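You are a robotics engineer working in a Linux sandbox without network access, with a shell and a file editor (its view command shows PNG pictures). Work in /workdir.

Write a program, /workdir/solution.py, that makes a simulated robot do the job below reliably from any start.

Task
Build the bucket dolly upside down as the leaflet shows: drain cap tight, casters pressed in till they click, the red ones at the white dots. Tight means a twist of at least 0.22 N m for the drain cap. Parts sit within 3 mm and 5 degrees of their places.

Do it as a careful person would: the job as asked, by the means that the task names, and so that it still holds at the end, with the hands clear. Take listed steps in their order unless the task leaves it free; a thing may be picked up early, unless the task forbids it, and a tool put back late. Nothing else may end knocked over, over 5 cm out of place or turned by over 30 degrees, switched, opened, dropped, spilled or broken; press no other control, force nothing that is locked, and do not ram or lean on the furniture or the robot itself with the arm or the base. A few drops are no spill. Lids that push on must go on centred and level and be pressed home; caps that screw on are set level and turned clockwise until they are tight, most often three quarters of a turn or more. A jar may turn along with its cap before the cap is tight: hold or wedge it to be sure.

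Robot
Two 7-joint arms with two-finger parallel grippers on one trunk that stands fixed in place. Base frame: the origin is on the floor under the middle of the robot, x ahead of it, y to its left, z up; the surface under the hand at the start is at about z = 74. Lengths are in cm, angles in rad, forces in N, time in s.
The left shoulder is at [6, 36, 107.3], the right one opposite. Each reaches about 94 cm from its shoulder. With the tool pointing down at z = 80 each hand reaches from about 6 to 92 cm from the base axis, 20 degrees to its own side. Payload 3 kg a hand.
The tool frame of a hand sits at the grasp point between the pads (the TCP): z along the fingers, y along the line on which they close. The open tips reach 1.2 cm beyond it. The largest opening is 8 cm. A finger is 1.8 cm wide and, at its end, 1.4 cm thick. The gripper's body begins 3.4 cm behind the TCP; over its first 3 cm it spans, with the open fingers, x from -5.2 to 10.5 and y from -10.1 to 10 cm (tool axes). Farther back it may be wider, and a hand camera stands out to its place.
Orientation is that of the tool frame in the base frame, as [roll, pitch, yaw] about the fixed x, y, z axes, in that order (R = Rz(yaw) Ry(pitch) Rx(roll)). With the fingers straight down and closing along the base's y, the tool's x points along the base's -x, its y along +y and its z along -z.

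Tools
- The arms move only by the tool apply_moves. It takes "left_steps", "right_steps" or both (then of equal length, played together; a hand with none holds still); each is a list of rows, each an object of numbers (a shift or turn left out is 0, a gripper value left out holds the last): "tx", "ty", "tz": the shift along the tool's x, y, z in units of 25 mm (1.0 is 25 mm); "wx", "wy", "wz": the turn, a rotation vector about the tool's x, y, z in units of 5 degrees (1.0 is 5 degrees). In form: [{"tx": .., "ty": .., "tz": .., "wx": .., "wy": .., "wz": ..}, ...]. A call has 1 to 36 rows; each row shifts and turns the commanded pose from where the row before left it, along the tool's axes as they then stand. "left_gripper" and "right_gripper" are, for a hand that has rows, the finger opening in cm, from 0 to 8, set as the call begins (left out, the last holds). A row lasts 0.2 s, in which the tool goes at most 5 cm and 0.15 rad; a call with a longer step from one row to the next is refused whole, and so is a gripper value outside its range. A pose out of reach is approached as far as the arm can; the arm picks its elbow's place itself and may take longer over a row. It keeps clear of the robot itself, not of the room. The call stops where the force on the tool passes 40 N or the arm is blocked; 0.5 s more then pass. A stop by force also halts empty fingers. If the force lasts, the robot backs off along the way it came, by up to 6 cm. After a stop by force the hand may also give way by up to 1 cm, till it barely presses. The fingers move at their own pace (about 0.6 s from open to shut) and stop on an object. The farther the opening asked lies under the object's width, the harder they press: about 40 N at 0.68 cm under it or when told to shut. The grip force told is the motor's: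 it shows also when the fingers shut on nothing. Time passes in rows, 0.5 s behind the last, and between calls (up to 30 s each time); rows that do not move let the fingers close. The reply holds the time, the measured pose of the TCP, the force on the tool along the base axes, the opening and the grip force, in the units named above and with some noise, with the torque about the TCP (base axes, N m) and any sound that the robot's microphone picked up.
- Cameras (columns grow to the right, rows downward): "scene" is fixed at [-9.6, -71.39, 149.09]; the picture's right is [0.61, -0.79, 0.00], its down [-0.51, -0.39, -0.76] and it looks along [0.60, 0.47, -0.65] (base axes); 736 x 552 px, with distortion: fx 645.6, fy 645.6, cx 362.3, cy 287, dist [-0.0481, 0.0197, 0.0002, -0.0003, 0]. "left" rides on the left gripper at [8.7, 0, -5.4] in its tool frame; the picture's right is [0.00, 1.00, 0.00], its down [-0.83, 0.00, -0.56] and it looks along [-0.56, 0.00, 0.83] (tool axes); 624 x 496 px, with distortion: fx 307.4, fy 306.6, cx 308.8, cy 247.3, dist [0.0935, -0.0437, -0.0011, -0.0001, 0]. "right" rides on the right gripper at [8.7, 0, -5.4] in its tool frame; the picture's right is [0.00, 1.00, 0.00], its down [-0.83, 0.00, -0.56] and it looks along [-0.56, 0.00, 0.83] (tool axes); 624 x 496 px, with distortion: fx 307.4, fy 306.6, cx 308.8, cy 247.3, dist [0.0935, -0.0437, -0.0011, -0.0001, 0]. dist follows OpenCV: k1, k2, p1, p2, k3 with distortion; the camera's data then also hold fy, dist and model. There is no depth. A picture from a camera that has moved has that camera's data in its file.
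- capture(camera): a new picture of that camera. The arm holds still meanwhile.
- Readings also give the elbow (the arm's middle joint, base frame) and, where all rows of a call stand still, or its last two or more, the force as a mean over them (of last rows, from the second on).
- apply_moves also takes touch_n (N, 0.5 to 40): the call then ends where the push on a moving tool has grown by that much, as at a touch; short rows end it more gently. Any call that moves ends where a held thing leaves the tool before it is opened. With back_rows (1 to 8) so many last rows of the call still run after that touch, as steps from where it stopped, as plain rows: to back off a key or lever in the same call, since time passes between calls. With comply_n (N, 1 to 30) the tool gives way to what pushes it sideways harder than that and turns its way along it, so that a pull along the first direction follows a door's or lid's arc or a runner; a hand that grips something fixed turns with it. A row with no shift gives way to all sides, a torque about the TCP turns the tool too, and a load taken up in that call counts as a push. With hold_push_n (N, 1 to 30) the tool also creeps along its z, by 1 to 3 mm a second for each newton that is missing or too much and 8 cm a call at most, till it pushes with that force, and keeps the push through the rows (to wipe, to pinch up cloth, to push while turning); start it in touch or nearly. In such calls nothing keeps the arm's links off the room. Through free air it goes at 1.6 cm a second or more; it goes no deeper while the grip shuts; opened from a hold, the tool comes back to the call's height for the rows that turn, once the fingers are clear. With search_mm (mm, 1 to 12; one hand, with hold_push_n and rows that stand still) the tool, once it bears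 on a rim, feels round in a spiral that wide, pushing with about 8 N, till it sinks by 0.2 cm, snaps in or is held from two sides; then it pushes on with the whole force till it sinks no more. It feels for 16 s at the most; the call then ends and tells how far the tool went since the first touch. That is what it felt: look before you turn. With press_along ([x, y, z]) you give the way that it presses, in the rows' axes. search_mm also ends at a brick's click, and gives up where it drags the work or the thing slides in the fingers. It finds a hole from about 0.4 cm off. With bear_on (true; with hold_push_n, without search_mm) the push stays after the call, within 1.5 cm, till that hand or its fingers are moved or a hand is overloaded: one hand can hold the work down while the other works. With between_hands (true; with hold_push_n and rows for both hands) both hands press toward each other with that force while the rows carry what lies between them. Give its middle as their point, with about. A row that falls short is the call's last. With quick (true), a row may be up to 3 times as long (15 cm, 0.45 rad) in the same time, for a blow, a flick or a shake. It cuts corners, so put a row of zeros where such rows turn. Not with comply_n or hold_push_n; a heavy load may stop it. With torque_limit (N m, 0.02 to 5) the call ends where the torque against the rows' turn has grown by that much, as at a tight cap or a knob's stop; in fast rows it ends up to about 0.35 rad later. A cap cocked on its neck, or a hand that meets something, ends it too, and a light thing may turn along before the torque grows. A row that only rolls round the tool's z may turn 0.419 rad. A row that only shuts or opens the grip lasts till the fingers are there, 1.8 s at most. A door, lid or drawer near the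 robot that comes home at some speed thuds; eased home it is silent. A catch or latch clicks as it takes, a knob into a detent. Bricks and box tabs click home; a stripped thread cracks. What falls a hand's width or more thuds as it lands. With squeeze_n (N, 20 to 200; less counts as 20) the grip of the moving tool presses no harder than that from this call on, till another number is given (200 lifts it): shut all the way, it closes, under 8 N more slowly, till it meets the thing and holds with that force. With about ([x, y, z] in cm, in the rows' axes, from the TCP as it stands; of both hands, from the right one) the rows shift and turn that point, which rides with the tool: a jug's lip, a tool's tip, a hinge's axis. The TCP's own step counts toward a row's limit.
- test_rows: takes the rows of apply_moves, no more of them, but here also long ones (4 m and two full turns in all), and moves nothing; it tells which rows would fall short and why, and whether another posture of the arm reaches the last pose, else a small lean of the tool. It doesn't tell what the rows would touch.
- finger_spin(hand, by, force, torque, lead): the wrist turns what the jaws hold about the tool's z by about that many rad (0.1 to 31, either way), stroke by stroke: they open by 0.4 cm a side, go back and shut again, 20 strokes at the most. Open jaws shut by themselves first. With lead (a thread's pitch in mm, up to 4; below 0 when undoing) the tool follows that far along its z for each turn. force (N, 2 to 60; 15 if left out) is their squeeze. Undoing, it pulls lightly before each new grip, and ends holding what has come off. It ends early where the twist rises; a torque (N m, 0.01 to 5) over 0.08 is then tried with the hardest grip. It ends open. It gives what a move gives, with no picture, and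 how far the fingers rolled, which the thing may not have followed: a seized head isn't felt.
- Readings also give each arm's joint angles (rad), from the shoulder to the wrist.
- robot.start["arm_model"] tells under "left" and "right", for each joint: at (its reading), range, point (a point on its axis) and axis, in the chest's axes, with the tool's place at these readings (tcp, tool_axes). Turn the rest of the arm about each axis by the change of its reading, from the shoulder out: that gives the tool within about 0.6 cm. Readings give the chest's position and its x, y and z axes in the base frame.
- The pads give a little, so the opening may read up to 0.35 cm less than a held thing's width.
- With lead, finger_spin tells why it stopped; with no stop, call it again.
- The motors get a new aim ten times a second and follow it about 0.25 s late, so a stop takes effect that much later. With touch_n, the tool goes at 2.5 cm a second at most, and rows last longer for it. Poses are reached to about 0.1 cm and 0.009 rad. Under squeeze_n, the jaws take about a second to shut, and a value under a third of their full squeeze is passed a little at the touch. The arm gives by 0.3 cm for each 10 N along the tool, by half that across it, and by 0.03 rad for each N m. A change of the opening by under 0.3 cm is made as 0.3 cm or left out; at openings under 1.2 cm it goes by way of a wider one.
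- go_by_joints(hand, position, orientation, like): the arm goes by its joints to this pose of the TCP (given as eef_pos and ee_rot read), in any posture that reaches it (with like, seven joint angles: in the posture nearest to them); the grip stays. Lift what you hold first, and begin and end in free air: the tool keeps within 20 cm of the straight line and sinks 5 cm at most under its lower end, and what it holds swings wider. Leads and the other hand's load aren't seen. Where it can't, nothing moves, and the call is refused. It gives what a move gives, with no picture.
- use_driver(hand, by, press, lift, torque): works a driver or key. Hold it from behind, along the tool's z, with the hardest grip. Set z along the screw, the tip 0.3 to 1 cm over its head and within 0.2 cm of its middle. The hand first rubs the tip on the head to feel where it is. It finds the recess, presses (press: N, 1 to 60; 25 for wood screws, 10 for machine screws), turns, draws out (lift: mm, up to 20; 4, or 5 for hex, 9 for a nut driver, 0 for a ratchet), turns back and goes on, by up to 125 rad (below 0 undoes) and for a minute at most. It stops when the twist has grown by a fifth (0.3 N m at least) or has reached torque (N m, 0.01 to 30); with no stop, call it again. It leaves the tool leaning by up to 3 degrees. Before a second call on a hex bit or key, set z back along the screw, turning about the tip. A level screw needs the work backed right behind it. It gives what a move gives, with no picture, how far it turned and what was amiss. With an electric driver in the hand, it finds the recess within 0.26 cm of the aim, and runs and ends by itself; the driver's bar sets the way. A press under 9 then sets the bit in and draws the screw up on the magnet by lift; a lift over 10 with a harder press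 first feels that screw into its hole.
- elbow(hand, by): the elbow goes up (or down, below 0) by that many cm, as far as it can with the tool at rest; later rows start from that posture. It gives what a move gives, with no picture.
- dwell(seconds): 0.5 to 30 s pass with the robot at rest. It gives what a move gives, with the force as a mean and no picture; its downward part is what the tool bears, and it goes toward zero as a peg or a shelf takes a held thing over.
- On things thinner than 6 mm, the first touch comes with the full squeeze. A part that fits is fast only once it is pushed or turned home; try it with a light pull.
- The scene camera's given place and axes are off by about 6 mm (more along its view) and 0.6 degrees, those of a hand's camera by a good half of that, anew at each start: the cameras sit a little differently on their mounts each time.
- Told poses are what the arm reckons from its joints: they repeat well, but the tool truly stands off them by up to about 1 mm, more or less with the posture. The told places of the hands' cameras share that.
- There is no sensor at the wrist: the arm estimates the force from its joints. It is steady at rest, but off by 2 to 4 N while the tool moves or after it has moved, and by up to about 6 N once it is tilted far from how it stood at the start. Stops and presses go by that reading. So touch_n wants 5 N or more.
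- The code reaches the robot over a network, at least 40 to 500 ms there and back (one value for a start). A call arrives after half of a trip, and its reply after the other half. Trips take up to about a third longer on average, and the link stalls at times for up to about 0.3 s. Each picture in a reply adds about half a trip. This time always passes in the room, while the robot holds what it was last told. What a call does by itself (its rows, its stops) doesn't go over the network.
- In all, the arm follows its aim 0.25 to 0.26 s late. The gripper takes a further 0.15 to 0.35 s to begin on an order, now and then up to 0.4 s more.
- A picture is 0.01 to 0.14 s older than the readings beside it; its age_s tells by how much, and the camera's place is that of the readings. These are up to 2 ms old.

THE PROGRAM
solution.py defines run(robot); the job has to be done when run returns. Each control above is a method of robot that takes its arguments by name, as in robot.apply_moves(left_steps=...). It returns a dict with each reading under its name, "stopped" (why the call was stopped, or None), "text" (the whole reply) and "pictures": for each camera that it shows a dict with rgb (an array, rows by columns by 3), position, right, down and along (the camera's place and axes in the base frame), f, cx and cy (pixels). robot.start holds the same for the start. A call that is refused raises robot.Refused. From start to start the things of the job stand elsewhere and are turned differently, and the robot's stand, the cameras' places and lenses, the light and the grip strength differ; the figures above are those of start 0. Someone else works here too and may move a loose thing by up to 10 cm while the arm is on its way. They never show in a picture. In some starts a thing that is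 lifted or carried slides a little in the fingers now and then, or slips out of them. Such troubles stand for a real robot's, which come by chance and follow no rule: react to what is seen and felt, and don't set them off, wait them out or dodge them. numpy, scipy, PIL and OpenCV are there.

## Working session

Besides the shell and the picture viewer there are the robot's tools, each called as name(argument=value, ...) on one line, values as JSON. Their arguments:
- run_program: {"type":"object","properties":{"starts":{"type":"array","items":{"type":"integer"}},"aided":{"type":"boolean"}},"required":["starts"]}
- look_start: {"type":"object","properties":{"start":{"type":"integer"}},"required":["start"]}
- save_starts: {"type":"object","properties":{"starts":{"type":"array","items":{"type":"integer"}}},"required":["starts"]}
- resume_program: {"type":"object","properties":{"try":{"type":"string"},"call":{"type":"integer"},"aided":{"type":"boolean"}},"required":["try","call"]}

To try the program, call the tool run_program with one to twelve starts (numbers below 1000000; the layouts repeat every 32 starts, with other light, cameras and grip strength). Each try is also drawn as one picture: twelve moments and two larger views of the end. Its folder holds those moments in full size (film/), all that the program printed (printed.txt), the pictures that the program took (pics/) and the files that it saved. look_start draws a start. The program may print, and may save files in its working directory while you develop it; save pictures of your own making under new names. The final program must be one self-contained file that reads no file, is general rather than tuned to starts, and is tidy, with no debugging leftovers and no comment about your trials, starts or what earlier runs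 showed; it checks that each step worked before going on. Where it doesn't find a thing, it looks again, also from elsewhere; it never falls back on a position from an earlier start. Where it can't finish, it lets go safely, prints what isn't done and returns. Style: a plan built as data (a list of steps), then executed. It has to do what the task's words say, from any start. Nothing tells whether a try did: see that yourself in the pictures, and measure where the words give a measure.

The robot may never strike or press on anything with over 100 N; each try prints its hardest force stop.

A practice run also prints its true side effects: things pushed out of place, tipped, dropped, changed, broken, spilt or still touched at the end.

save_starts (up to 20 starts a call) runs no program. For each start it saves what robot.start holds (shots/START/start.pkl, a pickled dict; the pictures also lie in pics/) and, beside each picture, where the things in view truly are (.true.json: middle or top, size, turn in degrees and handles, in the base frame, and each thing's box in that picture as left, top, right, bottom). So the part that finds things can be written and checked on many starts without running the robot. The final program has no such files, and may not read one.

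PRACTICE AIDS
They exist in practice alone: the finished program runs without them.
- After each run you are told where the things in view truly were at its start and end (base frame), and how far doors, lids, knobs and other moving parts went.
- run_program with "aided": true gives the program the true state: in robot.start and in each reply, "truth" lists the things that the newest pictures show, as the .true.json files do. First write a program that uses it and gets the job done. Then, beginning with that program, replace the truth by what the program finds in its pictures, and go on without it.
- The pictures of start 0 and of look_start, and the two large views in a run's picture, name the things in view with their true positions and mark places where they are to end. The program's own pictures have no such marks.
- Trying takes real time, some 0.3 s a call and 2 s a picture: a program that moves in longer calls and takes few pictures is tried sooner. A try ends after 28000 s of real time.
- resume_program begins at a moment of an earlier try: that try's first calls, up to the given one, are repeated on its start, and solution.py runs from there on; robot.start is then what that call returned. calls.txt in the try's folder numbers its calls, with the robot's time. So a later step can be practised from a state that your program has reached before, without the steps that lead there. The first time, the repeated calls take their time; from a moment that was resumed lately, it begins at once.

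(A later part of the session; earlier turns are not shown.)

```bash
cd /workdir && cat src/a_geometry.py src/b_models.py
```

```text
import itertools
from dataclasses import dataclass
from functools import cache, cached_property, partial

import cv2
import numpy as np
from scipy import ndimage
from scipy.spatial.transform import Rotation

# ------------------------------------------------------------------ poses (4 x 4, lengths in cm)

X, Y, Z = np.eye(3)


def unit(v):
    v = np.asarray(v, float)
    return v / np.maximum(np.linalg.norm(v, axis=-1, keepdims=True), 1e-12)


def turn(vector):
    return Rotation.from_rotvec(vector).as_matrix()


def turn_vector(R):
    return Rotation.from_matrix(R).as_rotvec()


def pose(p=(0, 0, 0), R=None):
    T = np.eye(4)
    T[:3, 3] = p
    if R is not None:
        T[:3, :3] = R
    return T


def inverse(T):
    return pose(-T[:3, :3].T @ T[:3, 3], T[:3, :3].T)


def apply(T, points):
    return np.asarray(points, float) @ T[:3, :3].T + T[:3, 3]


def shifted(T, by):
    return pose(T[:3, 3] + by, T[:3, :3])


def angle_between(a, b):
    return float(np.arccos(np.clip(unit(a) @ unit(b), -1, 1)))


def aligning(a, b):
    """The smallest rotation that takes direction a to direction b."""
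    axis = np.cross(a, b)
    if np.linalg.norm(axis) < 1e-6:
        axis = np.cross(a, X if abs(a[0]) < 0.9 else Y)
    return turn(unit(axis) * angle_between(a, b))


def stood(T, p):
    """A pose set upright at a place, in the yaw that it has."""
    return pose(p, aligning(T[:3, 2], Z) @ T[:3, :3])


def around(count):
    a = np.arange(count) * 2 * np.pi / count
    return np.stack([np.cos(a), np.sin(a), 0 * a], 1)


# ------------------------------------------------------------------ solids and models

SKIN = 0.015  # solids are taken this much smaller when they hide things, so none hides its own rim


def slab(start, way, low, high):
    """The stretch of t over which start + t * way lies between low and high."""
    way = np.where(np.abs(way) < 1e-9, 1e-9, way)
    a, b = (low - start) / way, (high - start) / way
    return np.minimum(a, b), np.maximum(a, b)


class Tube:
    """A cylinder about the z of its frame, bored if inner is over 0."""

    def __init__(self, outer, low, high, inner=0.0, frame=None, stuff=None, rims=(1, 1, 1)):
        self.outer, self.low, self.high, self.inner = outer, low, high, inner
        self.frame = pose() if frame is None else frame
        self.back = inverse(self.frame)
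        self.stuff, self.rims = stuff, rims  # rims: weights of the low rim, the high rim, the sides

    def edges(self, eye, spacing):
        found = []
        for radius in filter(None, (self.outer, self.inner)):
            ring = around(max(10, int(2 * np.pi * radius / spacing)))
            for height, weight in zip((self.low, self.high), self.rims):
                if weight:
                    found.append((ring * radius + height * Z, np.cross(Z, ring), weight))
        far = np.hypot(eye[0], eye[1])
        if far > self.outer and self.rims[2]:
            count = max(1, int((self.high - self.low) / spacing))
            heights = self.low + (np.arange(count) + 0.5) / count * (self.high - self.low)
            for side in (-1, 1):
                a = np.arctan2(eye[1], eye[0]) + side * np.arccos(self.outer / far)
                foot = self.outer * np.array([np.cos(a), np.sin(a), 0])
                found.append((foot + heights[:, None] * Z, np.tile(Z, (count, 1)), self.rims[2]))
        return found

    def crossed(self, start, way):
        """How long the rays run inside the solid."""
        a = np.maximum(way[:, 0] ** 2 + way[:, 1] ** 2, 1e-12)
        middle = -(start[:, 0] * way[:, 0] + start[:, 1] * way[:, 1]) / a
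        closest = start[:, 0] ** 2 + start[:, 1] ** 2 - a * middle ** 2
        first, last = slab(start[:, 2], way[:, 2], self.low + SKIN, self.high - SKIN)
        first = np.maximum(first, 0)

        def within(radius):
            half = np.sqrt(np.maximum(radius ** 2 - closest, 0) / a)
            return np.maximum(np.minimum(last, middle + half) - np.maximum(first, middle - half), 0)

        return within(self.outer - SKIN) - (within(self.inner + SKIN) if self.inner else 0)

    def distance(self, p):
        r = np.hypot(p[..., 0], p[..., 1])
        side = np.maximum(r - self.outer, self.inner - r) if self.inner else r - self.outer
        return box_distance(side, np.maximum(self.low - p[..., 2], p[..., 2] - self.high))

    def hull(self):
        return np.vstack([around(20) * self.outer + h * Z for h in (self.low, self.high)])

    def surface(self, spacing):
        found = []
        for radius in np.linspace(self.outer, self.inner, 2 + int((self.outer - self.inner) / spacing)):
            ring = around(max(1, int(np.ceil(2 * np.pi * radius / spacing)))) * radius
            steps = int((self.high - self.low) / spacing) if radius == self.outer else 0
            found += [ring + h * Z for h in np.linspace(self.low, self.high, 2 + steps)]
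        return np.vstack(found)


class Prism:
    """A convex polygon (anticlockwise) drawn out along the z of its frame."""

    def __init__(self, corners, low, high, frame=None, stuff=None, rims=(1, 1, 1)):
        self.corners = np.c_[np.array(corners, float), np.zeros(len(corners))]
        self.low, self.high = low, high
        self.frame = pose() if frame is None else frame
        self.back = inverse(self.frame)
        self.stuff, self.rims = stuff, rims
        self.sides = np.roll(self.corners, -1, 0) - self.corners
        self.normals = unit(np.cross(self.sides, Z))
        self.offsets = np.sum(self.normals * self.corners, 1)

    def edges(self, eye, spacing):
        found = []
        for corner, side in zip(self.corners, self.sides):
            lines = ((corner + self.low * Z, side), (corner + self.high * Z, side),
                     (corner + self.low * Z, (self.high - self.low) * Z))
            for (start, way), weight in zip(lines, self.rims):
                count = int(np.linalg.norm(way) / spacing)
                if weight and count:
                    steps = (np.arange(count)[:, None] + 0.5) / count
                    found.append((start + steps * way, np.tile(unit(way), (count, 1)), weight))
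        return found

    def crossed(self, start, way):
        first, last = slab(start[:, 2], way[:, 2], self.low + SKIN, self.high - SKIN)
        enter, leave = slab(start @ self.normals.T, way @ self.normals.T, -1e4, self.offsets - SKIN)
        first = np.maximum(np.maximum(first, 0), enter.max(1))
        return np.maximum(np.minimum(last, leave.min(1)) - first, 0)

    def distance(self, p):
        side = (p @ self.normals.T - self.offsets).max(-1)
        return box_distance(side, np.maximum(self.low - p[..., 2], p[..., 2] - self.high))

    def hull(self):
        return np.vstack([self.corners + h * Z for h in (self.low, self.high)])

    def surface(self, spacing):
        rim = np.vstack([c + s * np.linspace(0, 1, 1 + int(np.linalg.norm(s) / spacing), False)[:, None]
                         for c, s in zip(self.corners, self.sides)])
        low, high = self.corners.min(0), self.corners.max(0)
        face = np.stack(np.meshgrid(*(np.arange(low[i] + spacing / 2, high[i], spacing) for i in (0, 1)), [0]), -1)
        face = face.reshape(-1, 3)
        face = face[(face @ self.normals.T < self.offsets).all(1)]
        heights = np.linspace(self.low, self.high, 2 + int((self.high - self.low) / spacing))
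        return np.vstack([rim + h * Z for h in heights] + [face + self.low * Z, face + self.high * Z])


def box_distance(a, b):
    return np.where((a > 0) & (b > 0), np.hypot(a, b), np.maximum(a, b))


def block(x, y, z, **more):
    return Prism([(x[0], y[0]), (x[1], y[0]), (x[1], y[1]), (x[0], y[1])], *z, **more)


class Model:
    """A rigid thing as a union of solids."""

    def __init__(self, solids, spacing=0.3):
        self.solids, self.spacing = solids, spacing
        self.points = self.surface(2 * spacing)
        self.middle = (self.points.min(0) + self.points.max(0)) / 2
        self.radius = np.linalg.norm(self.points - self.middle, axis=1).max()

    def surface(self, spacing):
        return np.vstack([apply(s.frame, s.surface(spacing)) for s in self.solids])

    def hides(self, points, eye):
        way = unit(eye - points)
        hidden = np.zeros(len(points), bool)
        for s in self.solids:
            hidden |= s.crossed(apply(s.back, points), way @ s.frame[:3, :3]) > SKIN
        return hidden

    def distance(self, points):
        return np.min([s.distance(apply(s.back, points)) for s in self.solids], 0)

    def outline(self, eye, coarse=1.0):
        """Points, tangents and weights of the edges that show from the eye (in the model's frame)."""
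        found = [(apply(s.frame, p), t @ s.frame[:3, :3].T, np.full(len(p), w, float))
                 for s in self.solids for p, t, w in s.edges(apply(s.back, eye), self.spacing * coarse)]
        points, tangents, weights = (np.concatenate(column) for column in zip(*found))
        shown = ~self.hides(points, eye) & (np.abs(np.sum(unit(eye - points) * tangents, 1)) < 0.95)
        return points[shown], tangents[shown], weights[shown]


# ------------------------------------------------------------------ the gripper (in the tool's frame)

CAMERA = np.array([8.7, 0, -5.4])
CAMERA_LEAN = 0.596  # between the tool's z and the camera's view
PAD = 0.3  # the pads' middle lies this far beyond the TCP
DOWN = np.diag([-1.0, 1.0, -1.0])


def finger_model(opening, margin=0.0):
    g, m = opening / 2, margin
    solids = []
    for side in (1, -1):
        frame = pose(R=np.stack([side * Y, Z, side * X], 1))
        tip = [(g - m, -0.6 - m), (g + 1.45 + m, -0.6 - m), (g + 1.4 + m, 1.15 + m), (g - m, 1.15 + m)]
        link = [(g + 1.7 - m, -2.3), (g + 2.65 + m, -2.3), (g + 1.5 + m, -0.6), (g + 0.8 - m, -0.6)]
        solids += [Prism(tip, -0.9 - m, 0.9 + m, frame), Prism(link, -1.0 - m, 1.0 + m, frame),
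                   block((g + 1.0 - m, g + 2.65 + m), (-3.6, -2.3), (-1.05 - m, 1.05 + m), frame=frame)]
    return Model(solids, 0.25)


class Pads:
    """Those edges of the wide open fingers' pads that stand out in every picture."""

    LINES = np.array([[(0.87, 4.93, -0.45), (0.87, 4.93, 0.85)], [(0.87, 4.15, 0.96), (0.87, 4.8, 0.96)],
                      [(-0.87, 4.15, -0.55), (-0.87, 4.7, -0.55)], [(-0.7, 4.79, -0.55), (0.7, 4.79, -0.55)]])

    def outline(self, eye):
        starts, ends = np.moveaxis(np.concatenate([self.LINES, self.LINES * (1, -1, 1)]), 1, 0)
        points = np.linspace(starts, ends, 6).reshape(-1, 3)
        return points, np.tile(unit(ends - starts), (6, 1)), np.ones(len(points))


PADS = Pads()
HAND = Model([
    block((-2.4, 2.4), (-10.2, 10.2), (-11, -3.4)),
    block((-3.2, 3.2), (-4, 4), (-11, -6)),
    block((-5.3, -2.4), (-1.7, 1.7), (-8.2, -4.3)),
    block((2.4, 7.5), (-0.6, 0.6), (-10, -6.5)),
    block((7.3, 11.5), (-1.5, 1.5), (-8.4, -4.4)),
    Tube(8.9, -16, -11.2),
    Tube(6.0, -27, -16),
], 0.7)

# ------------------------------------------------------------------ the things (z up, origin under their middle)

PLATE, SOCKET_TOP, SPIGOT_TOP = 3.45, 6.2, 5.55
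SOCKETS = 14.2 * around(5)
BRAKED = (2, 3)  # the sockets with the white dots
DOTS = np.array([turn(Z * k * 2 * np.pi / 5) @ [9.78, side * 1.8, PLATE] for k in BRAKED for side in (-1, 1)])
CASTER_HOLES = [(x, y, 0.4) for x, y in ((-10, 5.5), (0, 5.5), (10, 5.5), (-5, -3.5), (5, -3.5))]
SLEEVE_HOLES = [(x, 0, 0.3) for x in np.arange(-12.5, 13, 5)]
STEM, WHEEL = 2.4, np.array([1.49, 0, 6.39])


def base_model():
    solids = [Tube(14.05, 0, PLATE, stuff="green", rims=(0, 1, 0)),
              Tube(1.52, PLATE, SPIGOT_TOP, 0.99, rims=(0, 1, 0.5))]
    for k, socket in enumerate(SOCKETS):
        solids += [Tube(1.695, PLATE, SOCKET_TOP, 0.835, pose(socket), rims=(0, 1, 1)),
                   Tube(2.93, PLATE - 1, PLATE - 0.01, 0, pose(socket), rims=(0, 1, 0)),
                   block((4.45, 11), (-0.19, 0.19), (PLATE, PLATE + 0.76), frame=pose(R=turn(Z * k * 2 * np.pi / 5)),
                         rims=(0, 0.3, 0))]
    return Model(solids + [Tube(1.0, 0, 0.02, 0, pose(dot), rims=(0, 2, 0)) for dot in DOTS])


def flanged_model(flange, body, bore, under, height, stuff):
    return Model([Tube(flange, under, height, bore, stuff=stuff, rims=(0.6, 1, 1)),
                  Tube(body, 0, under, bore, rims=(0.3, 0, 1))], 0.15)


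def caster_model(tyre, braked):
    side = pose(R=np.stack([X, Z, -Y], 1))
    axle = pose(WHEEL) @ side
    cheek = [(-1.21, 3.11), (2.17, 3.11), (2.28, 6.7), (1.49, 7.21), (0.63, 6.7), (-1.21, 3.38)]
    solids = [Tube(0.37, 0, 0.15, rims=(1, 0, 0)), Tube(0.5, 0.15, STEM, rims=(0, 0, 1)), Tube(1.46, STEM, 3.11),
              block((-1.21, 2.17), (-1.38, 1.38), (3.11, 3.38), rims=(0.7, 0.2, 0)),
              Tube(2.5, -0.59, 0.59, 0, axle, tyre), Tube(2.19, -0.98, 0.98, 0, axle, tyre, (0.5, 0.5, 0)),
              Tube(1.37, -1.01, 1.01, 0, axle, "black", (2, 2, 0)), Tube(0.39, -1.5, 1.5, 0, axle, rims=(0.4, 0.4, 0.4)),
              Prism(cheek, 1.16, 1.38, side, rims=(0.3, 1, 0)), Prism(cheek, -1.38, -1.16, side, rims=(1, 0.3, 0))]
    if braked:
        solids.append(block((2.17, 4.54), (-0.93, 0.93), (3.18, 3.6), stuff="black"))
    return Model(solids, 0.2)


def rack_model(length, width, height, holes, radius):
    return Model([block((-length / 2, length / 2), (-width / 2, width / 2), (0, height), stuff="wood", rims=(0.5, 1, 0.5))]
                 + [Tube(radius, height, height + 0.02, 0, pose((x, y, 0)), rims=(0, 3, 0)) for x, y, _ in holes], 0.4)


def leaflet_model():
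    board = pose(0.3 * Z, turn(-1.03 * Y))
    panels = [((0.8, 9.5), (-20.4, 0)), ((9.5, 18.4), (0, 10.2)), ((18.4, 27.3), (-10.2, 0)), ((9.5, 27.3), (-20.4, 20.4))]
    return Model([block((0, 30.5), (-21.3, 21.3), (-0.5, 0), frame=board, stuff="paper", rims=(0.3, 1, 0))]
                 + [block(up, across, (0, 0.02), frame=board, rims=(0, 0.4, 0)) for up, across in panels], 0.8)


BASE = base_model()
STRAINER = flanged_model(1.305, 0.96, 0.86, 1.52, 2.31, "steel")
SLEEVE = flanged_model(1.245, 0.81, 0.52, 2.28, 2.98, "white")
GASKET = Model([Tube(2.18, 0, 0.79, 1.69, stuff="orange", rims=(0.7, 1, 1))], 0.2)
BUMPER = Model([Tube(2.7, 0, 1.52, 1.79, stuff="black")], 0.25)
CAP = Model([Tube(2.09, 0, 2.68, stuff="yellow", rims=(1, 0.7, 1)),
             block((-1.76, 1.76), (-0.29, 0.29), (2.68, 3.68), stuff="yellow", rims=(0, 0.7, 0.5))], 0.2)
RED_CASTER = caster_model("red", True)
GREY_CASTER = caster_model("tyre", False)
CASTER_RACK = rack_model(26, 17, 2.8, CASTER_HOLES, 0.52)
SLEEVE_RACK = rack_model(31, 4.8, 2.0, SLEEVE_HOLES, 0.84)
LEAFLET = leaflet_model()
```

```bash
cd /workdir && cat src/e_robot.py src/f_planning.py
```

```text
# ------------------------------------------------------------------ the arms

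class Mishap(Exception):
    """Something did not go as planned."""


class Arm:
    """One arm with its gripper and camera."""

    def __init__(self, cell, side):
        self.cell, self.side = cell, side
        self.sign = 1 if side == "left" else -1
        self.shoulder = np.array([6, 36 * self.sign, 107.3])
        self.correction, self.offset = pose(), pose()  # how the camera and the fingers stand off their told places
        self.neutral = None
        self.failures = []  # tool poses at which something went wrong, with the cost of trying them again
        self.load, self.inside = None, None  # the thing in the hand, and its pose in the tool's frame

    def read(self, name):
        return self.cell.readings[f"{self.side}_{name}"]

    @property
    def told(self):
        return pose(self.read("eef_pos"), Rotation.from_euler("xyz", self.read("ee_rot")).as_matrix())

    @property
    def tool(self):
        return self.told @ self.offset

    @property
    def wound(self):
        """Whether the upper arm has drifted round, toward the ends of its joints."""
        _, pitch, twist = self.read("joint angles")[:3]
        return abs(twist) > 1.5 and abs(pitch) > 0.45

    @property
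    def opening(self):
        return float(self.read("gripper_width"))

    @property
    def force(self):
        return np.array(self.read("ft_force"), float)

    @property
    def torque(self):
        """What holds against a clockwise turn about the vertical."""
        return float(self.read("moment")[2])

    @property
    def held(self):
        """The pose of the load."""
        return self.tool @ self.inside

    def posture(self, T):
        """With the elbow up: the shoulder's distance from the wrist, the wrist's bend, the tool's roll
        and the room to the other arm's column."""
        along, reach = T[..., :3, 2], T[..., :3, 3] - self.shoulder
        forearm = unit(reach * (1, 1, 0))
        for _ in range(4):
            out = unit(forearm - np.sum(forearm * along, -1, keepdims=True) * along)
            wrist = reach - 20.7 * along - 8.8 * out
            stretch = np.linalg.norm(wrist, axis=-1)
            corner = np.arccos(np.clip((stretch ** 2 + 39.27 ** 2 - 32.66 ** 2) / (2 * stretch * 39.27), -1, 1))
            slope = (np.arcsin(wrist[..., 2] / stretch) - corner - 0.211)[..., None]
            forearm = unit(wrist * (1, 1, 0)) * np.cos(slope) + np.sin(slope) * Z
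        bend = np.arccos(np.sum(forearm * along, -1)) * np.sign(np.sum(out * unit(reach * (1, 1, 0)), -1) + 2 * out[..., 2] + 0.5)
        roll = self.sign * np.arctan2(-np.sum(out * T[..., :3, 1], -1), -np.sum(out * T[..., :3, 0], -1))
        column = self.shoulder * (0, -2, 0)
        room = np.min([np.linalg.norm((point - column)[..., :2], axis=-1) for point in (wrist, reach - 20.7 * along)], 0)
        return stretch, bend, np.where(roll > 2.356, roll - 2 * np.pi, roll), room

    def strain(self, tools):
        """A cost for each tool pose that grows toward the ends of the arm's reach."""
        stretch, bend, roll, room = self.posture(tools)
        slack = np.min([(71.7 - stretch) / 3, (stretch - 23.5) / 4, (bend - 0.25) / 0.3, (2.9 - bend) / 0.3,
                        (roll + 3.5) / 0.4, (1.93 - roll) / 0.4, (room - 25) / 5], 0)
        return np.where(slack > 0, 3 * (1 - slack).clip(0) ** 3 + 0.002 * stretch + 0.01 * np.abs(roll), np.inf)

    def charges(self, tools):
        """A cost for each tool pose that is over or near one at which something went wrong."""
        costs = np.zeros(len(tools))
        for failed, charge in self.failures:
            costs[(np.linalg.norm((tools - failed)[:, :3, 3] * (1, 1, 0.4), axis=1) < 2.5)
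                  & (np.linalg.norm((tools - failed)[:, :3, :3], axis=(1, 2)) < 0.5)] += charge
        return costs

    def sweep(self, start, goal, step=4.5):
        """Poses on a straight way from one to another, rolling the way round that the wrist allows."""
        leans = [turn_vector(aligning(-Z, T[:3, 2])) for T in (start, goal)]
        yaws = [turn_vector(turn(-lean) @ T[:3, :3] @ DOWN)[2] for lean, T in zip(leans, (start, goal))]
        rolled = self.sign * (self.posture(goal)[2] - self.posture(start)[2])
        spin = yaws[1] - yaws[0]
        spin -= 2 * np.pi * np.round((spin - rolled) / (2 * np.pi))
        shift = goal[:3, 3] - start[:3, 3]
        count = int(max(1, np.ceil(np.linalg.norm(shift) / step), np.ceil((abs(spin) + np.linalg.norm(leans[1] - leans[0])) / 0.135)))
        return [pose(start[:3, 3] + f * shift, turn(leans[0] + f * (leans[1] - leans[0])) @ turn((yaws[0] + f * spin) * Z) @ DOWN)
                for f in np.arange(1, count + 1) / count]

    def rows(self, path, step):
        """The rows that lead in straight lines through the poses of a path."""
        rows, here = [], self.told
        for goal in np.array(path) @ inverse(self.offset):
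            shift, spin = goal[:3, 3] - here[:3, 3], turn_vector(here[:3, :3].T @ goal[:3, :3])
            count = int(max(1, np.ceil(np.linalg.norm(shift) / step), np.ceil(np.linalg.norm(spin) / min(0.14, 0.1 * step))))
            for i in range(count):
                local = (here[:3, :3] @ turn(spin * i / count)).T @ shift / count
                values = np.r_[local / 2.5, np.degrees(spin / count) / 5]
                rows.append(dict(zip(("tx", "ty", "tz", "wx", "wy", "wz"), map(float, values))))
            here = goal
        return rows

    def play(self, rows, opening=None, **options):
        """Plays rows; tells why they were stopped, if they were."""
        if opening is not None:
            options[f"{self.side}_gripper"] = float(np.clip(opening, 0, 8))
        for i in range(0, len(rows), 36):
            if self.cell.call("apply_moves", **{f"{self.side}_steps": rows[i:i + 36]}, **options)["stopped"]:
                break
        return self.cell.readings["stopped"]

    def move(self, *path, step=4.5, **options):
        return self.play(self.rows(path, step), **options)

    def miss(self, goal):
        return float(np.linalg.norm(self.tool[:3, 3] - goal[:3, 3]))

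    def settle(self, goal, within=0.06):
        """Creeps up on a pose close by."""
        for _ in range(4):
            off = (goal - self.tool)[:3, 3]
            if np.linalg.norm(off * (1, 1, 0.4)) < within:
                break
            self.move(shifted(goal, -0.35 * off), step=1.0)

    def grip(self, opening, squeeze=200):
        self.play([{}], opening, squeeze_n=squeeze)

    def look(self):
        picture = self.cell.call("capture", camera=self.side)["pictures"][self.side]
        view = View(picture, self.side, self.tool, self.opening, self.correction, self.cell.table, self.neutral)
        self.neutral = view.neutral
        return view


# ------------------------------------------------------------------ room to move

def thinned(points, step):
    return points[np.unique(np.round(points / step), axis=0, return_index=True)[1]]


def jaw_points(points):
    """Points of the shut fingers, each with the share of the opening by which it moves along y."""
    side = np.sign(points[:, 1])
    return np.c_[points - 0.5 * side[:, None] * Y, 0.5 * side]


FINGER_SKIN = finger_model(1.0).surface(0.45)
TIPS = jaw_points(thinned(FINGER_SKIN[FINGER_SKIN[:, 2] > -0.5], 0.3))
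LINKS = jaw_points(thinned(FINGER_SKIN[FINGER_SKIN[:, 2] <= -0.5], 0.6))
HAND_SKIN = HAND.surface(1.1)
HAND_SKIN = HAND_SKIN[HAND.distance(HAND_SKIN) > -0.05]
BODY = np.vstack([HAND_SKIN[HAND_SKIN[:, 2] > -5], thinned(HAND_SKIN[HAND_SKIN[:, 2] <= -5], 2.0)])
WALL, SIDES = 104, (-74, 68)  # the hands keep before the wall, and high outside of the work's span of y


class Relief:
    """The heights of the table and of the things on it, as seen from above."""

    CELL, CORNER, SHAPE = 0.2, np.array([0, -110]), (640, 1100)
    MARGINS = (0.2, 0.45, 0.9, 1.6)

    def __init__(self, things, table):
        heights = np.full(self.SHAPE, table, np.float32)
        points = np.vstack([table * Z] + [apply(thing.T, thing.kind.skin) for thing in things])
        points = points[np.argsort(points[:, 2])]
        i, j = np.round((points[:, :2] - self.CORNER) / self.CELL).astype(int).clip(0, np.array(self.SHAPE) - 1).T
        heights[i, j] = np.maximum(points[:, 2], table)
        x, y = (self.CORNER[k] + self.CELL * np.arange(self.SHAPE[k]) for k in (0, 1))
        heights[:, (y < SIDES[0]) | (y > SIDES[1])] = table + 8
        heights[x > WALL] = table + 100
        sizes = [2 * round(margin / self.CELL) + 1 for margin in self.MARGINS]
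        self.grown = np.stack([cv2.dilate(heights, cv2.getStructuringElement(cv2.MORPH_ELLIPSE, (n, n))) for n in sizes], -1)

    def lifts(self, poses, points, openings=0.0):
        """For each pose and each margin, how far it has to rise for the points to clear everything."""
        spread = poses[:, :3, 1:2] * np.broadcast_to(openings, len(poses))[:, None, None]
        maps = np.concatenate([poses[:, :3, :3], spread, poses[:, :3, 3:]], 2)
        maps[:, :2, 4] -= self.CORNER
        maps[:, :2] /= self.CELL
        points = np.c_[points, np.zeros((len(points), 4 - points.shape[1])), np.ones(len(points))].T.astype(np.float32)
        found = [np.zeros((0, len(self.MARGINS)))]
        for i in range(0, len(poses), 500):
            x, y, z = (maps[i:i + 500, k].astype(np.float32) @ points for k in range(3))
            heights = cv2.remap(self.grown, y, x, cv2.INTER_NEAREST, borderMode=cv2.BORDER_REPLICATE)
            found.append(np.stack([(heights[..., k] - z).max(1) for k in range(len(self.MARGINS))], 1))
        return np.vstack(found)

    def lift(self, T, points, margin, opening=0.0):
        return float(self.lifts(T[None], points, opening)[0, self.MARGINS.index(margin)])


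def raised(poses, by):
    poses = np.array(poses)
    poses[..., 2, 3] += by
    return poses


# ------------------------------------------------------------------ grasps

GRASP = np.dtype([("tool", float, (4, 4)),  # in the thing's frame
                  ("width", float), ("wide", float),  # the opening on the thing, and on the way to it
                  ("cost", float),
                  ("exact", bool),  # holds the thing well enough to fit it
                  ("straight", bool)])  # from above, so that it may be pressed or screwed on
FLIP = pose(R=turn(np.pi * Z))


def grasp_rows(tool, width, cost, exact, straight, plays=(0.65, 0.35)):
    """One grasp with the hand either way round, with ample and with scant play."""
    return [(tool @ flip, width, width + 2 * play, cost + 1.2 * (play < plays[0]), exact, straight)
            for flip in (pose(), FLIP) for play in plays if width + 2 * play < 8]


def pinch(skin, point, closing, lean, depth):
    """The tool's pose and opening for a grasp near a point of a rigid thing; None if it would not hold."""
    along = turn(closing * lean) @ unit(closing[2] * closing - Z if abs(closing[2]) < 0.99 else X)
    tool = pose(point - depth * along, np.stack([np.cross(closing, along), closing, along], 1))
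    x, y, z = apply(inverse(tool), skin).T
    off = np.maximum(np.abs(x) - 0.9, np.abs(z - PAD) - 0.87)  # how far outside the pads' outline
    firm, touched, passed = y[off < -0.25], y[off < 0], y[(np.abs(x) < 1.05) & (z < 1.3)]
    if len(firm) < 8 or z[np.abs(x) < 2.6].min() < -2.9:
        return None
    low, high = touched.min(), touched.max()
    if max(high - firm.max(), firm.min() - low) > 0.13 or max(passed.max() - high, low - passed.min()) > 0.16:
        return None
    contacts = [np.c_[x, z][(off < 0) & (np.abs(y - side) < 0.08)] for side in (low, high)]
    if np.any((contacts[0].min(0) - contacts[1].max(0) > 0.2 * (high - low)) | (contacts[1].min(0) - contacts[0].max(0) > 0.2 * (high - low))):
        return None
    return tool @ pose((low + high) / 2 * Y), high - low


def pinches(model, points, closings, leans, depths, cost, exact=True):
    skin, rows = thinned(model.surface(0.12), 0.12), []
    for point, closing, lean, depth in itertools.product(points, closings, leans, depths):
        found = pinch(skin, np.array(point, float), unit(closing), lean, depth)
        if found:
            rows += grasp_rows(*found, cost + 0.6 * abs(depth - depths[0]), exact, cost == 0 and abs(lean) < 0.01)
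    return rows


def peg_grasps(model, head, foot):
    leans = np.arange(-15, 17) * np.pi / 16
    return (pinches(model, [head * Z], [Y], leans[leans >= 0], (0.68, 0.9), 0)
            + pinches(model, [foot * Z], [Y], leans[leans > 1], (0.5,), 1.0)
            + pinches(model, [model.middle], [Z], (0,), (0.5,), 2.0, False))


def ring_grasps(model, outer, inner, height, gap):
    """Soft rings are taken by their wall, with the fingertips a gap over their foot; one on its edge by its faces."""
    rows = pinches(model, [model.middle - (outer + inner) / 2 * X], [Z], (0, -0.5, 0.5), (0.3,), 1.5, False)
    pad = np.stack(np.meshgrid(np.linspace(-0.9, 0.9, 19), [0], np.linspace(-0.6, 1.15, 19)), -1).reshape(-1, 3)
    for lean in np.arange(-4, 5) * 0.2:
        R = turn(lean * Y) @ DOWN
        points = pad @ R.T
        rise = gap - points[:, 2].min()
        within = points[points[:, 2] + rise < height, 0]
        bore = np.sqrt(inner ** 2 - (np.ptp(within) / 2) ** 2)
        rows += grasp_rows(pose((-(within.min() + within.max()) / 2, (outer + bore) / 2, rise), R), outer - bore,
                           0, abs(lean) < 0.3, lean == 0)
    return rows


def caster_grasps(model):
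    """Across the axle or the wheel to fit it; anywhere else to get it out of a tight place."""
    leans = np.arange(-11, 13) * np.pi / 12
    spine = [WHEEL, WHEEL + 1.3 * X, WHEEL - 1.3 * X, (0.8, 0, 5.2), (0.5, 0, 3.8), (0, 0, 2.75), (0, 0, 1.2)]
    across = [turn(slant * Y) @ turn(tilt * Z) @ X for slant in np.arange(12) * np.pi / 12 for tilt in (0, -0.2, 0.2)]
    flat = leans[np.abs(np.abs(leans) - np.pi / 2) < 0.8]
    return (pinches(model, [WHEEL], [Y], leans, (0.2,), 0) + pinches(model, [WHEEL], [X], leans, (0.45,), 0.5)
            + pinches(model, spine, [Y], leans, (0.45, 1.5, 2.3), 1.5, False)
            + pinches(model, spine[:1] + spine[3:], across, flat, (0.45, 1.2), 1.5, False))


@cache
def grasps_of(kind):
    makers = {K_STRAINER: lambda: peg_grasps(STRAINER, 2.0, 0.5), K_SLEEVE: lambda: peg_grasps(SLEEVE, 2.62, 0.9),
              K_CAP: lambda: peg_grasps(CAP, 1.92, 0.9),
              K_GASKET: lambda: ring_grasps(GASKET, 2.18, 1.69, 0.8, 0.3),
              K_BUMPER: lambda: ring_grasps(BUMPER, 2.7, 1.79, 1.6, 0.75),
              K_RED: lambda: caster_grasps(RED_CASTER), K_GREY: lambda: caster_grasps(GREY_CASTER)}
    return np.array(makers[kind](), GRASP).view(np.recarray)


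# ------------------------------------------------------------------ choosing a move

HOVER = 9.0  # the hand comes in this far over a grasp
HANDLING = 5.0  # the cost of setting a thing down on the way
TURNS = np.array([pose(R=R) for R in spins(24)])
# How far over its seat a thing may be let go.
FALLS = {K_STRAINER: 0.9, K_SLEEVE: 1.1, K_CAP: 0.1, K_GASKET: 3.5, K_BUMPER: 2.5, K_RED: 1.0, K_GREY: 1.0}


@dataclass
class Berth:
    """A place for a thing: its pose in the frame of the base or a rack, or else on the table."""
    local: np.ndarray
    host: Thing = None

    @property
    def T(self):
        return self.local if self.host is None else self.host.T @ self.local


@dataclass
class Move:
    """One hand takes a thing with a grasp and sets it down in a berth."""
    cost: float
    arm: Arm
    thing: Thing
    grasp: np.ndarray  # the tool in the thing's frame
    width: float
    wide: float
    exact: bool
    straight: bool
    berth: Berth
    goal: np.ndarray  # the tool in the berth's frame


def stance_costs(arm, tools, narrow, wide, relief, fall=0.0):
    """The drawbacks of tool poses by reach and room; the fingertips may have to stop up to a fall short."""
    costs = np.full(len(tools), np.inf)
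    lean = np.arccos(np.clip(-tools[:, 2, 2], -1, 1))
    ok = np.flatnonzero((lean < 1.0) & (np.abs(tools[:, 2, 1]) < 0.7))
    cost = 1.5 * lean[ok] + 2.5 * lean[ok] ** 2 + 6 * tools[ok, 2, 1] ** 2 + arm.strain(tools[ok]) + arm.strain(raised(tools[ok], HOVER))
    ok, cost = ok[cost < np.inf], cost[cost < np.inf]
    tips = np.maximum(relief.lifts(tools[ok], TIPS, wide[ok]), relief.lifts(tools[ok], TIPS, narrow[ok]))
    short = tips[:, 0].clip(0) if fall else np.zeros(len(ok))
    cost += np.where(tips[:, 0] > fall, np.inf, 0.5 * short) if fall else np.where(tips > -0.1, (np.inf, 2, 0.6, 0.15), 0).sum(1)
    for points, gap, charges in ((LINKS, 0.2, (np.inf, 1.5, 0.4, 0.1)), (BODY, 0.3, (np.inf, 4, 1.5, 0.5))):
        ok, cost, short = (values[cost < np.inf] for values in (ok, cost, short))
        cost += np.where(relief.lifts(raised(tools[ok], short), points, wide[ok]) > -gap, charges, 0).sum(1)
    costs[ok] = cost + arm.charges(tools[ok])
    return costs


class Planner:
    """Chooses the next move for one thing: straight to its seat, or by way of rests on the table or a rack."""

    SLANTS = np.array([0 * X, 0.2 * Y, -0.2 * Y, 0.4 * Y, -0.4 * Y, 0.25 * X, -0.25 * X])  # to let a thing tip into a rest

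    def __init__(self, cell, thing, foreseen=()):
        self.cell, self.thing, self.kind = cell, thing, thing.kind
        self.others = [other for other in cell.things if other is not thing]
        self.relief = Relief(self.others + list(foreseen), cell.table)
        self.turns = TURNS[:1] if self.kind in CASTERS else TURNS  # those that make no difference to the thing
        self.grasps = grasps_of(self.kind)
        take, tools = self.options(thing.T, self.turns)
        take += self.grasps.cost + (np.inf if self.is_covered() else 0)
        kept = self.grasps.exact | (take.min(0) < np.sort(take.min(0))[:60][-1])
        self.grasps, self.take, self.take_tools = self.grasps[kept], take[:, kept], tools[:, kept]

    def is_covered(self):
        """Whether another loose thing lies on this one."""
        return any(other.middle[2] > self.thing.middle[2] + 0.8 and other.T[2, 2] < 0.95
                   and other.distance(self.thing.points).min() < 0.3
                   for other in self.others if other in self.cell.loose)

    def options(self, T, turns, fall=0.0, charges=0.0, slants=SLANTS[:1]):
        """For each arm and grasp: the least cost of holding the thing at T, and the tool in the thing's frame."""
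        g = self.grasps
        local = np.concatenate([turns[:, None] @ g.tool @ pose(R=turn(slant)) for slant in slants])
        charges = np.concatenate([np.broadcast_to(charges + 8 * np.linalg.norm(slant), len(turns)) for slant in slants])
        tools, narrow, wide = (T @ local).reshape(-1, 4, 4), np.tile(g.width, len(local)), np.tile(g.wide, len(local))
        costs = np.array([stance_costs(arm, tools, narrow, wide, self.relief, fall).reshape(len(local), -1)
                          for arm in self.cell.arms]) + charges[:, None]
        return costs.min(1), local[costs.argmin(1), np.arange(len(g))]

    def seat_options(self, seat, straight):
        """A caster should end in the yaw of its seat; one that is set in otherwise has to be taken once more."""
        again = 0.5 * HANDLING * (self.kind in CASTERS)
        turns = TURNS[:1] if straight and again else TURNS
        costs, tools = self.options(seat.T, turns, FALLS[self.kind], again * (np.arange(len(turns)) > 0))
        return costs + np.select([self.grasps.straight, self.grasps.exact & (not straight)], [0, again], np.inf), tools

    def rests(self, apart):
        """Free places where the thing may be set down on the way, in attitudes in which it stays or, a ring, falls flat."""
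        model, up, found = self.kind.model, self.thing.T[2, :3], []
        if self.kind in CASTERS:
            lying = attitudes([max(CASTER_UPS, key=up.dot)], 12)
        else:
            aslant = attitudes([X + (0.7 if self.kind in RINGS else 0.12) * Z], 8)
            lying = np.concatenate([UPRIGHT, aslant]) if up[2] < 0.7 else UPRIGHT
        for spot in self.cell.free_spots(self.relief, self.thing.middle, apart):
            found += [Berth(pose(spot - R @ model.middle * (1, 1, 0) - (model.points @ R[2]).min() * Z, R)) for R in lying]
        for rack in self.others if self.kind in CASTERS else ():
            berths = (Berth(pose(hole, R), rack) for hole in HOLES.get((rack.kind, self.kind), ()) for R in spins(12))
            found += [berth for berth in berths if np.linalg.norm(berth.T[:2, 3] - self.thing.middle[:2]) > apart
                      and self.relief.lift(berth.T, model.points[model.points[:, 2] > STEM + 0.2], 0.9) < 0]
        return found

    def best(self, onward, berths, goals):
        i = np.unravel_index((self.take + onward).argmin(), onward.shape)
        grasp = self.grasps[i[1]]
        return Move(self.take[i] + onward[i], self.cell.arms[i[0]], self.thing, self.take_tools[i], grasp.width, grasp.wide,
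                    grasp.exact, grasp.straight, berths[i], goals[i])

    def direct(self, seat, straight=False):
        onward, goals = self.seat_options(seat, straight or self.kind is K_CAP)
        return self.best(onward, np.full(onward.shape, seat), goals)

    def roundabout(self, seat, aside=0.0):
        """The first of up to four moves to the seat; with aside, it ends in a rest at least so far away."""
        onward, goals = self.seat_options(seat, self.kind is K_CAP)
        berths, rests = np.full(onward.shape, seat), self.rests(aside)
        if not rests or self.take.min() == np.inf:
            return self.best(onward + (np.inf if aside else 0), berths, goals)
        settled = [stood(rest.T, rest.T[:3, 3] * (1, 1, 0) + self.cell.table * Z) if self.kind in RINGS else rest.T for rest in rests]
        takes = puts = [self.options(T, self.turns) for T in settled]
        if max(rest.T[2, :3] @ self.thing.T[2, :3] for rest in rests) < 0.99 or self.thing.T[2, 2] < 0.7 and self.kind not in CASTERS:
            puts = [self.options(raised(rest.T, 0.3), self.turns, slants=self.SLANTS) if rest.host is None else both
                    for rest, both in zip(rests, takes)]
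        rough = np.where(self.grasps.exact, 0, np.inf)
        take = np.array([costs for costs, _ in takes]) + self.grasps.cost + rough
        put = np.array([costs + (0 if rest.host is None else 1.5 + rough) for (costs, _), rest in zip(puts, rests)])
        for _ in range(3):
            via = put + (take + onward).min((1, 2))[:, None, None] + HANDLING
            better = via.min(0) < (np.inf if aside else onward)
            for i in map(tuple, np.argwhere(better)):
                r = via.argmin(0)[i]
                berths[i], goals[i] = rests[r], puts[r][1][i]
            onward = np.minimum(onward, via.min(0))
        return self.best(via.min(0) if aside else onward, berths, goals)
```

```bash
cd /workdir && cat src/g_cell.py
```

```text
# ------------------------------------------------------------------ the work place

TABLE = 74.0
STOCK = {K_BUMPER: 5, K_GASKET: 1, K_CAP: 1, K_RED: 2, K_SLEEVE: 5, K_STRAINER: 1, K_GREY: 3}  # the plainest first
SIGHT = pose(CAMERA, turn(-CAMERA_LEAN * Y) @ turn(np.pi / 2 * Z))  # the camera in the tool's frame
STATIONS = {"left": ((42, 45), (66, 42), (66, 12), (42, 15)), "right": ((42, -20), (66, -20), (66, -52), (42, -52))}
SURVEY_HEIGHT = 37
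PARKED, ALOFT = np.array([56, 60, 110]), np.array([55, 32, 114])
PLAIN_JOINTS = [0, 0.25, 0, 1.75, 0, 1.15, 0]
FAR = 12  # a way across that is longer than this is gone well over the table
CONFIRMED = 0.36  # the least rating of a thing seen from close by


def despun(kind, T, before):
    """A pose of a round thing, turned about its axis to lie nearest to an earlier one."""
    return pose(T[:3, 3], aligning(before[:3, 2], T[:3, 2]) @ before[:3, :3]) if kind in ROUND else T


def displacement(kind, a, b):
    return float(np.linalg.norm(apply(a, kind.model.points) - apply(b, kind.model.points), axis=1).max())


def plumbed(tool):
    """A tool pose without its lean, if that is so much that the camera would see little of the table."""
    return tool if tool[2, 2] < -0.92 else pose(tool[:3, 3], aligning(tool[:3, 2], -Z) @ tool[:3, :3])


def surroundings(point, reach):
    return [(max(low, middle - reach), min(high, middle + reach)) for middle, (low, high) in zip(point, AREA)]


class Cell:
    """The robot, what it knows of the table, and how it gets about and looks."""

    def __init__(self, robot):
        self.robot, self.readings, self.table = robot, robot.start, TABLE
        self.arms = [Arm(self, "left"), Arm(self, "right")]
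        self.things, self.base = [], None
        self.lost = []  # things as they were last seen
        self.surveys = self.clicks = 0
        self.span = None  # the spans of x and y that the things show to be table

    def call(self, name, **arguments):
        try:
            self.readings = {**self.readings, **getattr(self.robot, name)(**arguments)}
        except self.robot.Refused as refusal:
            raise Mishap(f"{name} was refused: {refusal}")
        self.clicks += any(sound in self.readings["text"].partition("heard")[2] for sound in ("snap", "click"))
        return self.readings

    @property
    def loose(self):
        return [thing for thing in self.things if thing.kind in STOCK and not thing.home]

    def others(self, thing):
        return [other for other in self.things if other is not thing]

    def missing(self, kind):
        there = self.things + [arm.load for arm in self.arms if arm.load]
        return STOCK.get(kind, 1) - sum(thing.kind is kind for thing in there)

    def note_span(self):
        middles = np.array([thing.middle for thing in self.things])
        front = min(thing.points[:, 0].min() for thing in self.things if thing.kind in FLOORS)
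        self.span = (max(front + 1.5, 42), 85), (middles[:, 1].min(), middles[:, 1].max())

    def free_spots(self, relief, away, apart):
        """Well spread places on the bare table, the handiest first."""
        spots = lattice(self.span, 2.5, self.table).reshape(-1, 3)
        disc = np.vstack([around(24) * radius for radius in (0, 1.5, 3, 4)])
        bare = relief.lifts(np.array([pose(spot) for spot in spots]), disc)[:, 3] < 0.01
        kept = []
        for spot in sorted(spots[bare & (np.linalg.norm(spots - away, axis=1) > apart)], key=lambda s: abs(s[1]) + 0.3 * s[0]):
            if len(kept) < 10 and all(np.linalg.norm(spot - other) > 9 for other in kept):
                kept.append(spot)
        return kept

    # -------------------------------------------------------------- getting about

    def clearance(self, arm, tools, opening, floor=0.0):
        """How far these tool poses have to rise for the hand and its load to be well clear, and over a floor."""
        relief = Relief(self.things, self.table)
        parts = [BODY, LINKS, TIPS] + ([apply(arm.inside, arm.load.kind.model.points)] if arm.load else [])
        lifts = np.max([relief.lifts(tools, points, opening)[:, 3] for points in parts], 0) + 1.2
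        lowest = (tools[:, 2, :3] @ np.vstack([points[:, :3] for points in parts]).T).min(1) + tools[:, 2, 3]
        return np.maximum(lifts, self.table + floor - lowest)

    def travel(self, arm, goal, opening=None):
        """Goes up, across and down to a pose, no higher than is needed; the other arm makes way."""
        for other in self.arms:
            if other is not arm:
                self.park(other)
        self.go(arm, goal, opening)

    def park(self, arm):
        goal = pose(PARKED * (1, arm.sign, 1), DOWN)
        if arm.miss(goal) > 3:
            self.go(arm, goal)

    def unwind(self, arm):
        """Brings an arm back into its plain posture, high over its own side of the table."""
        aloft = ALOFT * (1, arm.sign, 1)
        arm.move(raised(arm.tool, max(0, self.table + 18 - arm.tool[2, 3])))
        inward = (aloft - arm.tool[:3, 3]) * (1, 1, 0)
        arm.move(shifted(arm.tool, unit(inward) * min(20, np.linalg.norm(inward)) + (aloft[2] - arm.tool[2, 3]) * Z))
        self.call("go_by_joints", hand=arm.side, position=aloft.tolist(), orientation=[np.pi, 0, np.pi], like=PLAIN_JOINTS)

    def go(self, arm, goal, opening=None):
        for attempt in range(3):
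            if attempt == 2 or arm.wound and (attempt or np.linalg.norm((goal - arm.tool)[:2, 3]) > FAR):
                self.unwind(arm)
            start = arm.tool
            way = np.array([start] + arm.sweep(start, goal, 2.0))
            far = np.linalg.norm((goal - start)[:2, 3]) > FAR
            level = (way[:, 2, 3] + self.clearance(arm, way, max(arm.opening, opening or 0), 7.0 * far)).max()
            first, last = (raised(T, max(0, level - T[2, 3])) for T in (start, goal))
            rise, descent = [first, first] if level > start[2, 3] else [], [last, goal] if level > goal[2, 3] else []
            stopped = arm.move(*rise, *arm.sweep(first, last), *descent, goal, opening=opening)
            if stopped:
                raise Mishap(f"the {arm.side} hand was stopped on its way: {stopped}")
            there = arm.miss(goal) < 0.8 and np.linalg.norm(arm.tool[:3, :3] - goal[:3, :3]) < 0.08
            if there and not (far and arm.wound and attempt == 0):
                return
        arm.failures.append((goal, np.inf))
        raise Mishap(f"the {arm.side} hand does not reach {goal[:3, 3].round()}")

    # -------------------------------------------------------------- looking

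    def outlooks(self, arm, tools, points, subject, opening):
        """Tool poses raised clear of everything, and how well the camera would show the points from each."""
        tools = raised(tools, self.clearance(arm, tools, opening).clip(0))
        cameras = tools @ SIGHT
        eyes = np.repeat(cameras[:, None, :3, 3], len(points), 1)
        p = (points - eyes) @ cameras[:, :3, :3]
        shown = (np.abs(p[..., 0]) < 0.9 * p[..., 2]) & (np.abs(p[..., 1]) < 0.7 * p[..., 2])
        in_hand = [(finger_model(opening, 0.3), pose())] + ([(arm.load.kind.model, arm.inside)] if arm.load else [])
        for model, T in in_hand:
            shown &= ~model.hides(apply(inverse(T) @ SIGHT, p.reshape(-1, 3)), apply(inverse(T), CAMERA)).reshape(shown.shape)
        for model, T in screens(self.others(subject), points.mean(0)):
            flat = apply(inverse(T), np.tile(points, (len(tools), 1)))
            shown &= ~model.hides(flat, apply(inverse(T), eyes.reshape(-1, 3))).reshape(shown.shape)
        sights = eyes[:, 0] - points.mean(0)
        merits = (shown.mean(1) + 0.05) ** 2 * unit(sights)[:, 2].clip(0, 0.8) * 16 / np.linalg.norm(sights, axis=1).clip(16)
        merits *= unit(p.mean(1))[:, 2].clip(0, 0.95)
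        return tools, merits / (1 + arm.strain(tools) + arm.charges(tools))

    def peer(self, arm, tool, points, subject=None, opening=None, count=1):
        """Views of some points from close over a tool pose, with the hand turned as it is there."""
        offsets = np.array([side + height * Z for side in np.vstack([0 * Z, 4 * around(8), 8 * around(8)]) for height in (6, 10)])
        tools, merits = self.outlooks(arm, np.array([shifted(tool, offset) for offset in offsets]), points, subject, opening or arm.opening)
        merits, views = merits * (1 - 0.012 * np.linalg.norm(offsets[:, :2], axis=1)), []
        for _ in range(count):
            chosen = tools[merits.argmax()]
            self.travel(arm, chosen, opening)
            views.append(arm.look())
            merits = merits * (0.1 + np.linalg.norm((tools - chosen)[:, :3, 3] @ tool[:3, :2] * (0.3, 1), axis=1).clip(0, 10))
        return views

    def circle(self, point, distance, count, subject=None, arms=None, size=2.0):
        """Views of a place from several sides, with the arm that has the best of them."""
        turns = np.concatenate([spins(12) @ turn(lean * Y) @ DOWN for lean in (0.25, 0, -0.3)])
        tools = np.array([pose(point - R @ apply(SIGHT, distance * Z), R) for R in turns])
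        points, choices = point + np.vstack([0 * Z, size * around(8)]), []
        for arm in arms or [arm for arm in self.arms if arm.load] or self.arms:
            raised_tools, merits = self.outlooks(arm, tools, points, subject, arm.opening if arm.load else 8)
            picks, worth = [], 0
            for _ in range(count):
                picks.append(raised_tools[merits.argmax()])
                worth += merits.max()
                merits = merits * np.linalg.norm(turns[:, :2, 1] - picks[-1][:2, 1], axis=1).clip(0, 1.5)
            choices.append((worth * (1.15 if arm.miss(pose(point)) < 35 else 1), arm, picks))
        _, arm, picks = max(choices, key=lambda choice: choice[0])
        picks.sort(key=lambda T: arm.posture(T)[2])
        if abs(arm.posture(picks[0])[2] - arm.posture(arm.tool)[2]) > abs(arm.posture(picks[-1])[2] - arm.posture(arm.tool)[2]):
            picks.reverse()
        return self.views_from(arm, picks)

    def views_from(self, arm, tools):
        """A view from each tool pose, or from as near to it as the arm reaches."""
        views = []
        for tool in tools:
            tries = np.array([shifted(tool, back * unit((arm.shoulder - tool[:3, 3]) * (1, 1, 0))) for back in range(0, 16, 3)])
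            for reached in tries[arm.strain(tries) < 2.5][:1]:
                self.travel(arm, reached, None if arm.load else 8)
                views.append(arm.look())
        return views

    def survey(self):
        """Views of the whole table, from other places each time."""
        shift, yaw = (((0, 0), 0), ((4, 7), 0.6), ((4, -7), -0.6))[self.surveys % 3]
        self.surveys += 1
        R = turn(yaw * Z) @ turn(0.25 * Y) @ DOWN
        return [view for arm in self.arms for view in self.views_from(arm, [
            pose(np.r_[np.add(station, shift), self.table + SURVEY_HEIGHT] - R @ CAMERA, R) for station in STATIONS[arm.side]])]

    # -------------------------------------------------------------- keeping track of things

    def find_floor(self, kind, views):
        """The base or a rack, wherever it is; None if these views do not show it."""
        known = [thing for thing in self.things if thing.kind is not kind and not thing.berth]
        others, found = [thing.solid for thing in known], []
        for spot in colour_spots(kind, views, [self.table + kind.anchor[2]], [t for t in known if t.kind in FLOORS], 1 + 2 * (kind is not K_BASE)):
            T = search(kind, spot, views, [self.table], kind.usual, others).T
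            if kind is K_BASE:
                poses = [min((T @ pose(R=R) for R in spins(5)), key=lambda T: greenness(apply(T, DOTS), views))]
            else:
                poses = [T @ pose(shift * X, R) for shift in (-5, 0, 5) for R in spins(2)]
            found += [rated(kind, fit(kind.model, raised(T, self.table - T[2, 3]), views, SEATED, (5, 3, 2), others), views, others) for T in poses]
        return max((thing for thing in found if thing.rating > DOUBTFUL), key=lambda thing: thing.rating, default=None)

    def find_leaflet(self, views):
        views = [view for view in views if abs(view.eye[1]) < 30]
        area = ((self.base.T[0, 3] + 22, self.base.T[0, 3] + 46), (-30, 30))
        poses = shape_spots(K_LEAFLET, views, K_LEAFLET.usual, lambda p: np.full(len(p), self.table), 5, area, 1.3)
        found = [rated(K_LEAFLET, fit(LEAFLET, T, views, SEATED, (8, 5, 3, 2)), views) for T in poses]
        return max((thing for thing in found if thing.rating > DOUBTFUL), key=lambda thing: thing.rating, default=None)

    def refit(self, floor, views):
        """Follows the base or a rack, which may have been pushed along, with all that is set into it."""
        others = [thing.solid for thing in self.things if thing is not floor and thing.kind is not K_LEAFLET]
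        others = [(model, T) for model, T in others if np.linalg.norm((T - floor.T)[:2, 3]) < 28]
        others += [(arm.load.kind.model, arm.held) for arm in self.arms if arm.load]
        T = raised(floor.T, self.table - floor.T[2, 3])
        found = rated(floor.kind, fit(floor.kind.model, T, views, SEATED, (10, 6, 4, 3, 2, 1.5), others), views, others)
        if found.rating < SURE:
            found = refine(floor.kind, T, views, (0.8, 0.8, 0.01, 1e-4, 1e-4, 0.1), others)
        if found.rating < CONFIRMED:
            found = self.find_floor(floor.kind, self.circle(floor.middle, 36, 4, floor, size=12))
        if not found:
            raise Mishap(f"the {floor.kind.name} is not to be seen")
        floor.T = found.T
        for thing in self.things:
            if thing.berth:
                thing.T = thing.berth.T

    def locate(self, thing, views):
        """Follows a loose thing in close views; tells whether it is still about where it was."""
        kind, others = thing.kind, screens(self.others(thing), thing.middle)
        level = thing.berth or kind not in CASTERS and thing.T[2, 2] > 0.99
        spread = (0.4, 0.4, 0.1, 1e-4, 1e-4, 0.2) if level else (0.35, 0.35, 0.25, 0.08, 0.08, 0.12)
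        found = refine(kind, thing.T, views, spread, others)
        if not thing.berth:
            found = rested(found, views, self.others(thing), self.table)
        if found.rating < CONFIRMED:
            self.lose(thing)
            return False
        thing.T, thing.rating = despun(kind, found.T, thing.T), found.rating
        if thing.berth:
            thing.berth = Berth(inverse(self.base.T) @ thing.T, self.base)
        return True

    def lose(self, thing):
        self.things = self.others(thing)
        self.lost.append(thing)

    def examine(self, thing):
        """A doubtful find as it turns out from close by, or None."""
        kind = thing.kind
        self.things.append(thing)
        try:
            views = self.circle(thing.middle, 20, 3, thing)
        finally:
            self.things.remove(thing)
        spot = apply(thing.T, kind.anchor)
        fits = [rested(refine(kind, thing.T, views, NEARBY, screens(self.things, spot)), views, self.things, self.table),
                *fits_at(kind, spot, views, self.things, self.table, kind.upset),
                *(fit_in_hole(kind, hole, views, self.things) for hole in holes(kind, self.things)
                  if np.linalg.norm(hole[:2, 3] - spot[:2]) < 3)]
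        found = max(fits, key=lambda found: found.rating)
        return found if found.rating > CONFIRMED and not any(found.clashes(other) for other in self.things) else None

    def take_stock(self, kind, views, upset, area=AREA):
        """Adds the things of a kind that these views show and that are still missing."""
        if self.missing(kind):
            for thing in find_all(kind, views, self.things, self.table, self.missing(kind) + 2, upset, area):
                if self.missing(kind) and not any(thing.clashes(other) for other in self.things):
                    thing = thing if thing.rating > SURE and kind not in CASTERS else self.examine(thing)
                    self.things += [thing] if thing else []

    def seek(self):
        """Looks for missing things: around where they were last seen, then all over the table."""
        while self.lost:
            thing = self.lost.pop()
            if self.missing(thing.kind):
                place = thing.middle * (1, 1, 0) + self.table * Z
                self.take_stock(thing.kind, self.circle(place, 32, 3, size=8), True, surroundings(place, 17))
        for _ in range(2):
            if any(self.missing(kind) for kind in STOCK):
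                views = self.survey()
                for kind in STOCK:
                    self.take_stock(kind, views, False)
                    self.take_stock(kind, views, True)


def greenness(points, views):
    return np.mean(np.concatenate([sample(view.stuff("green"), view.pixels(points[view.shows(points)])) for view in views] + [[1]]))
```

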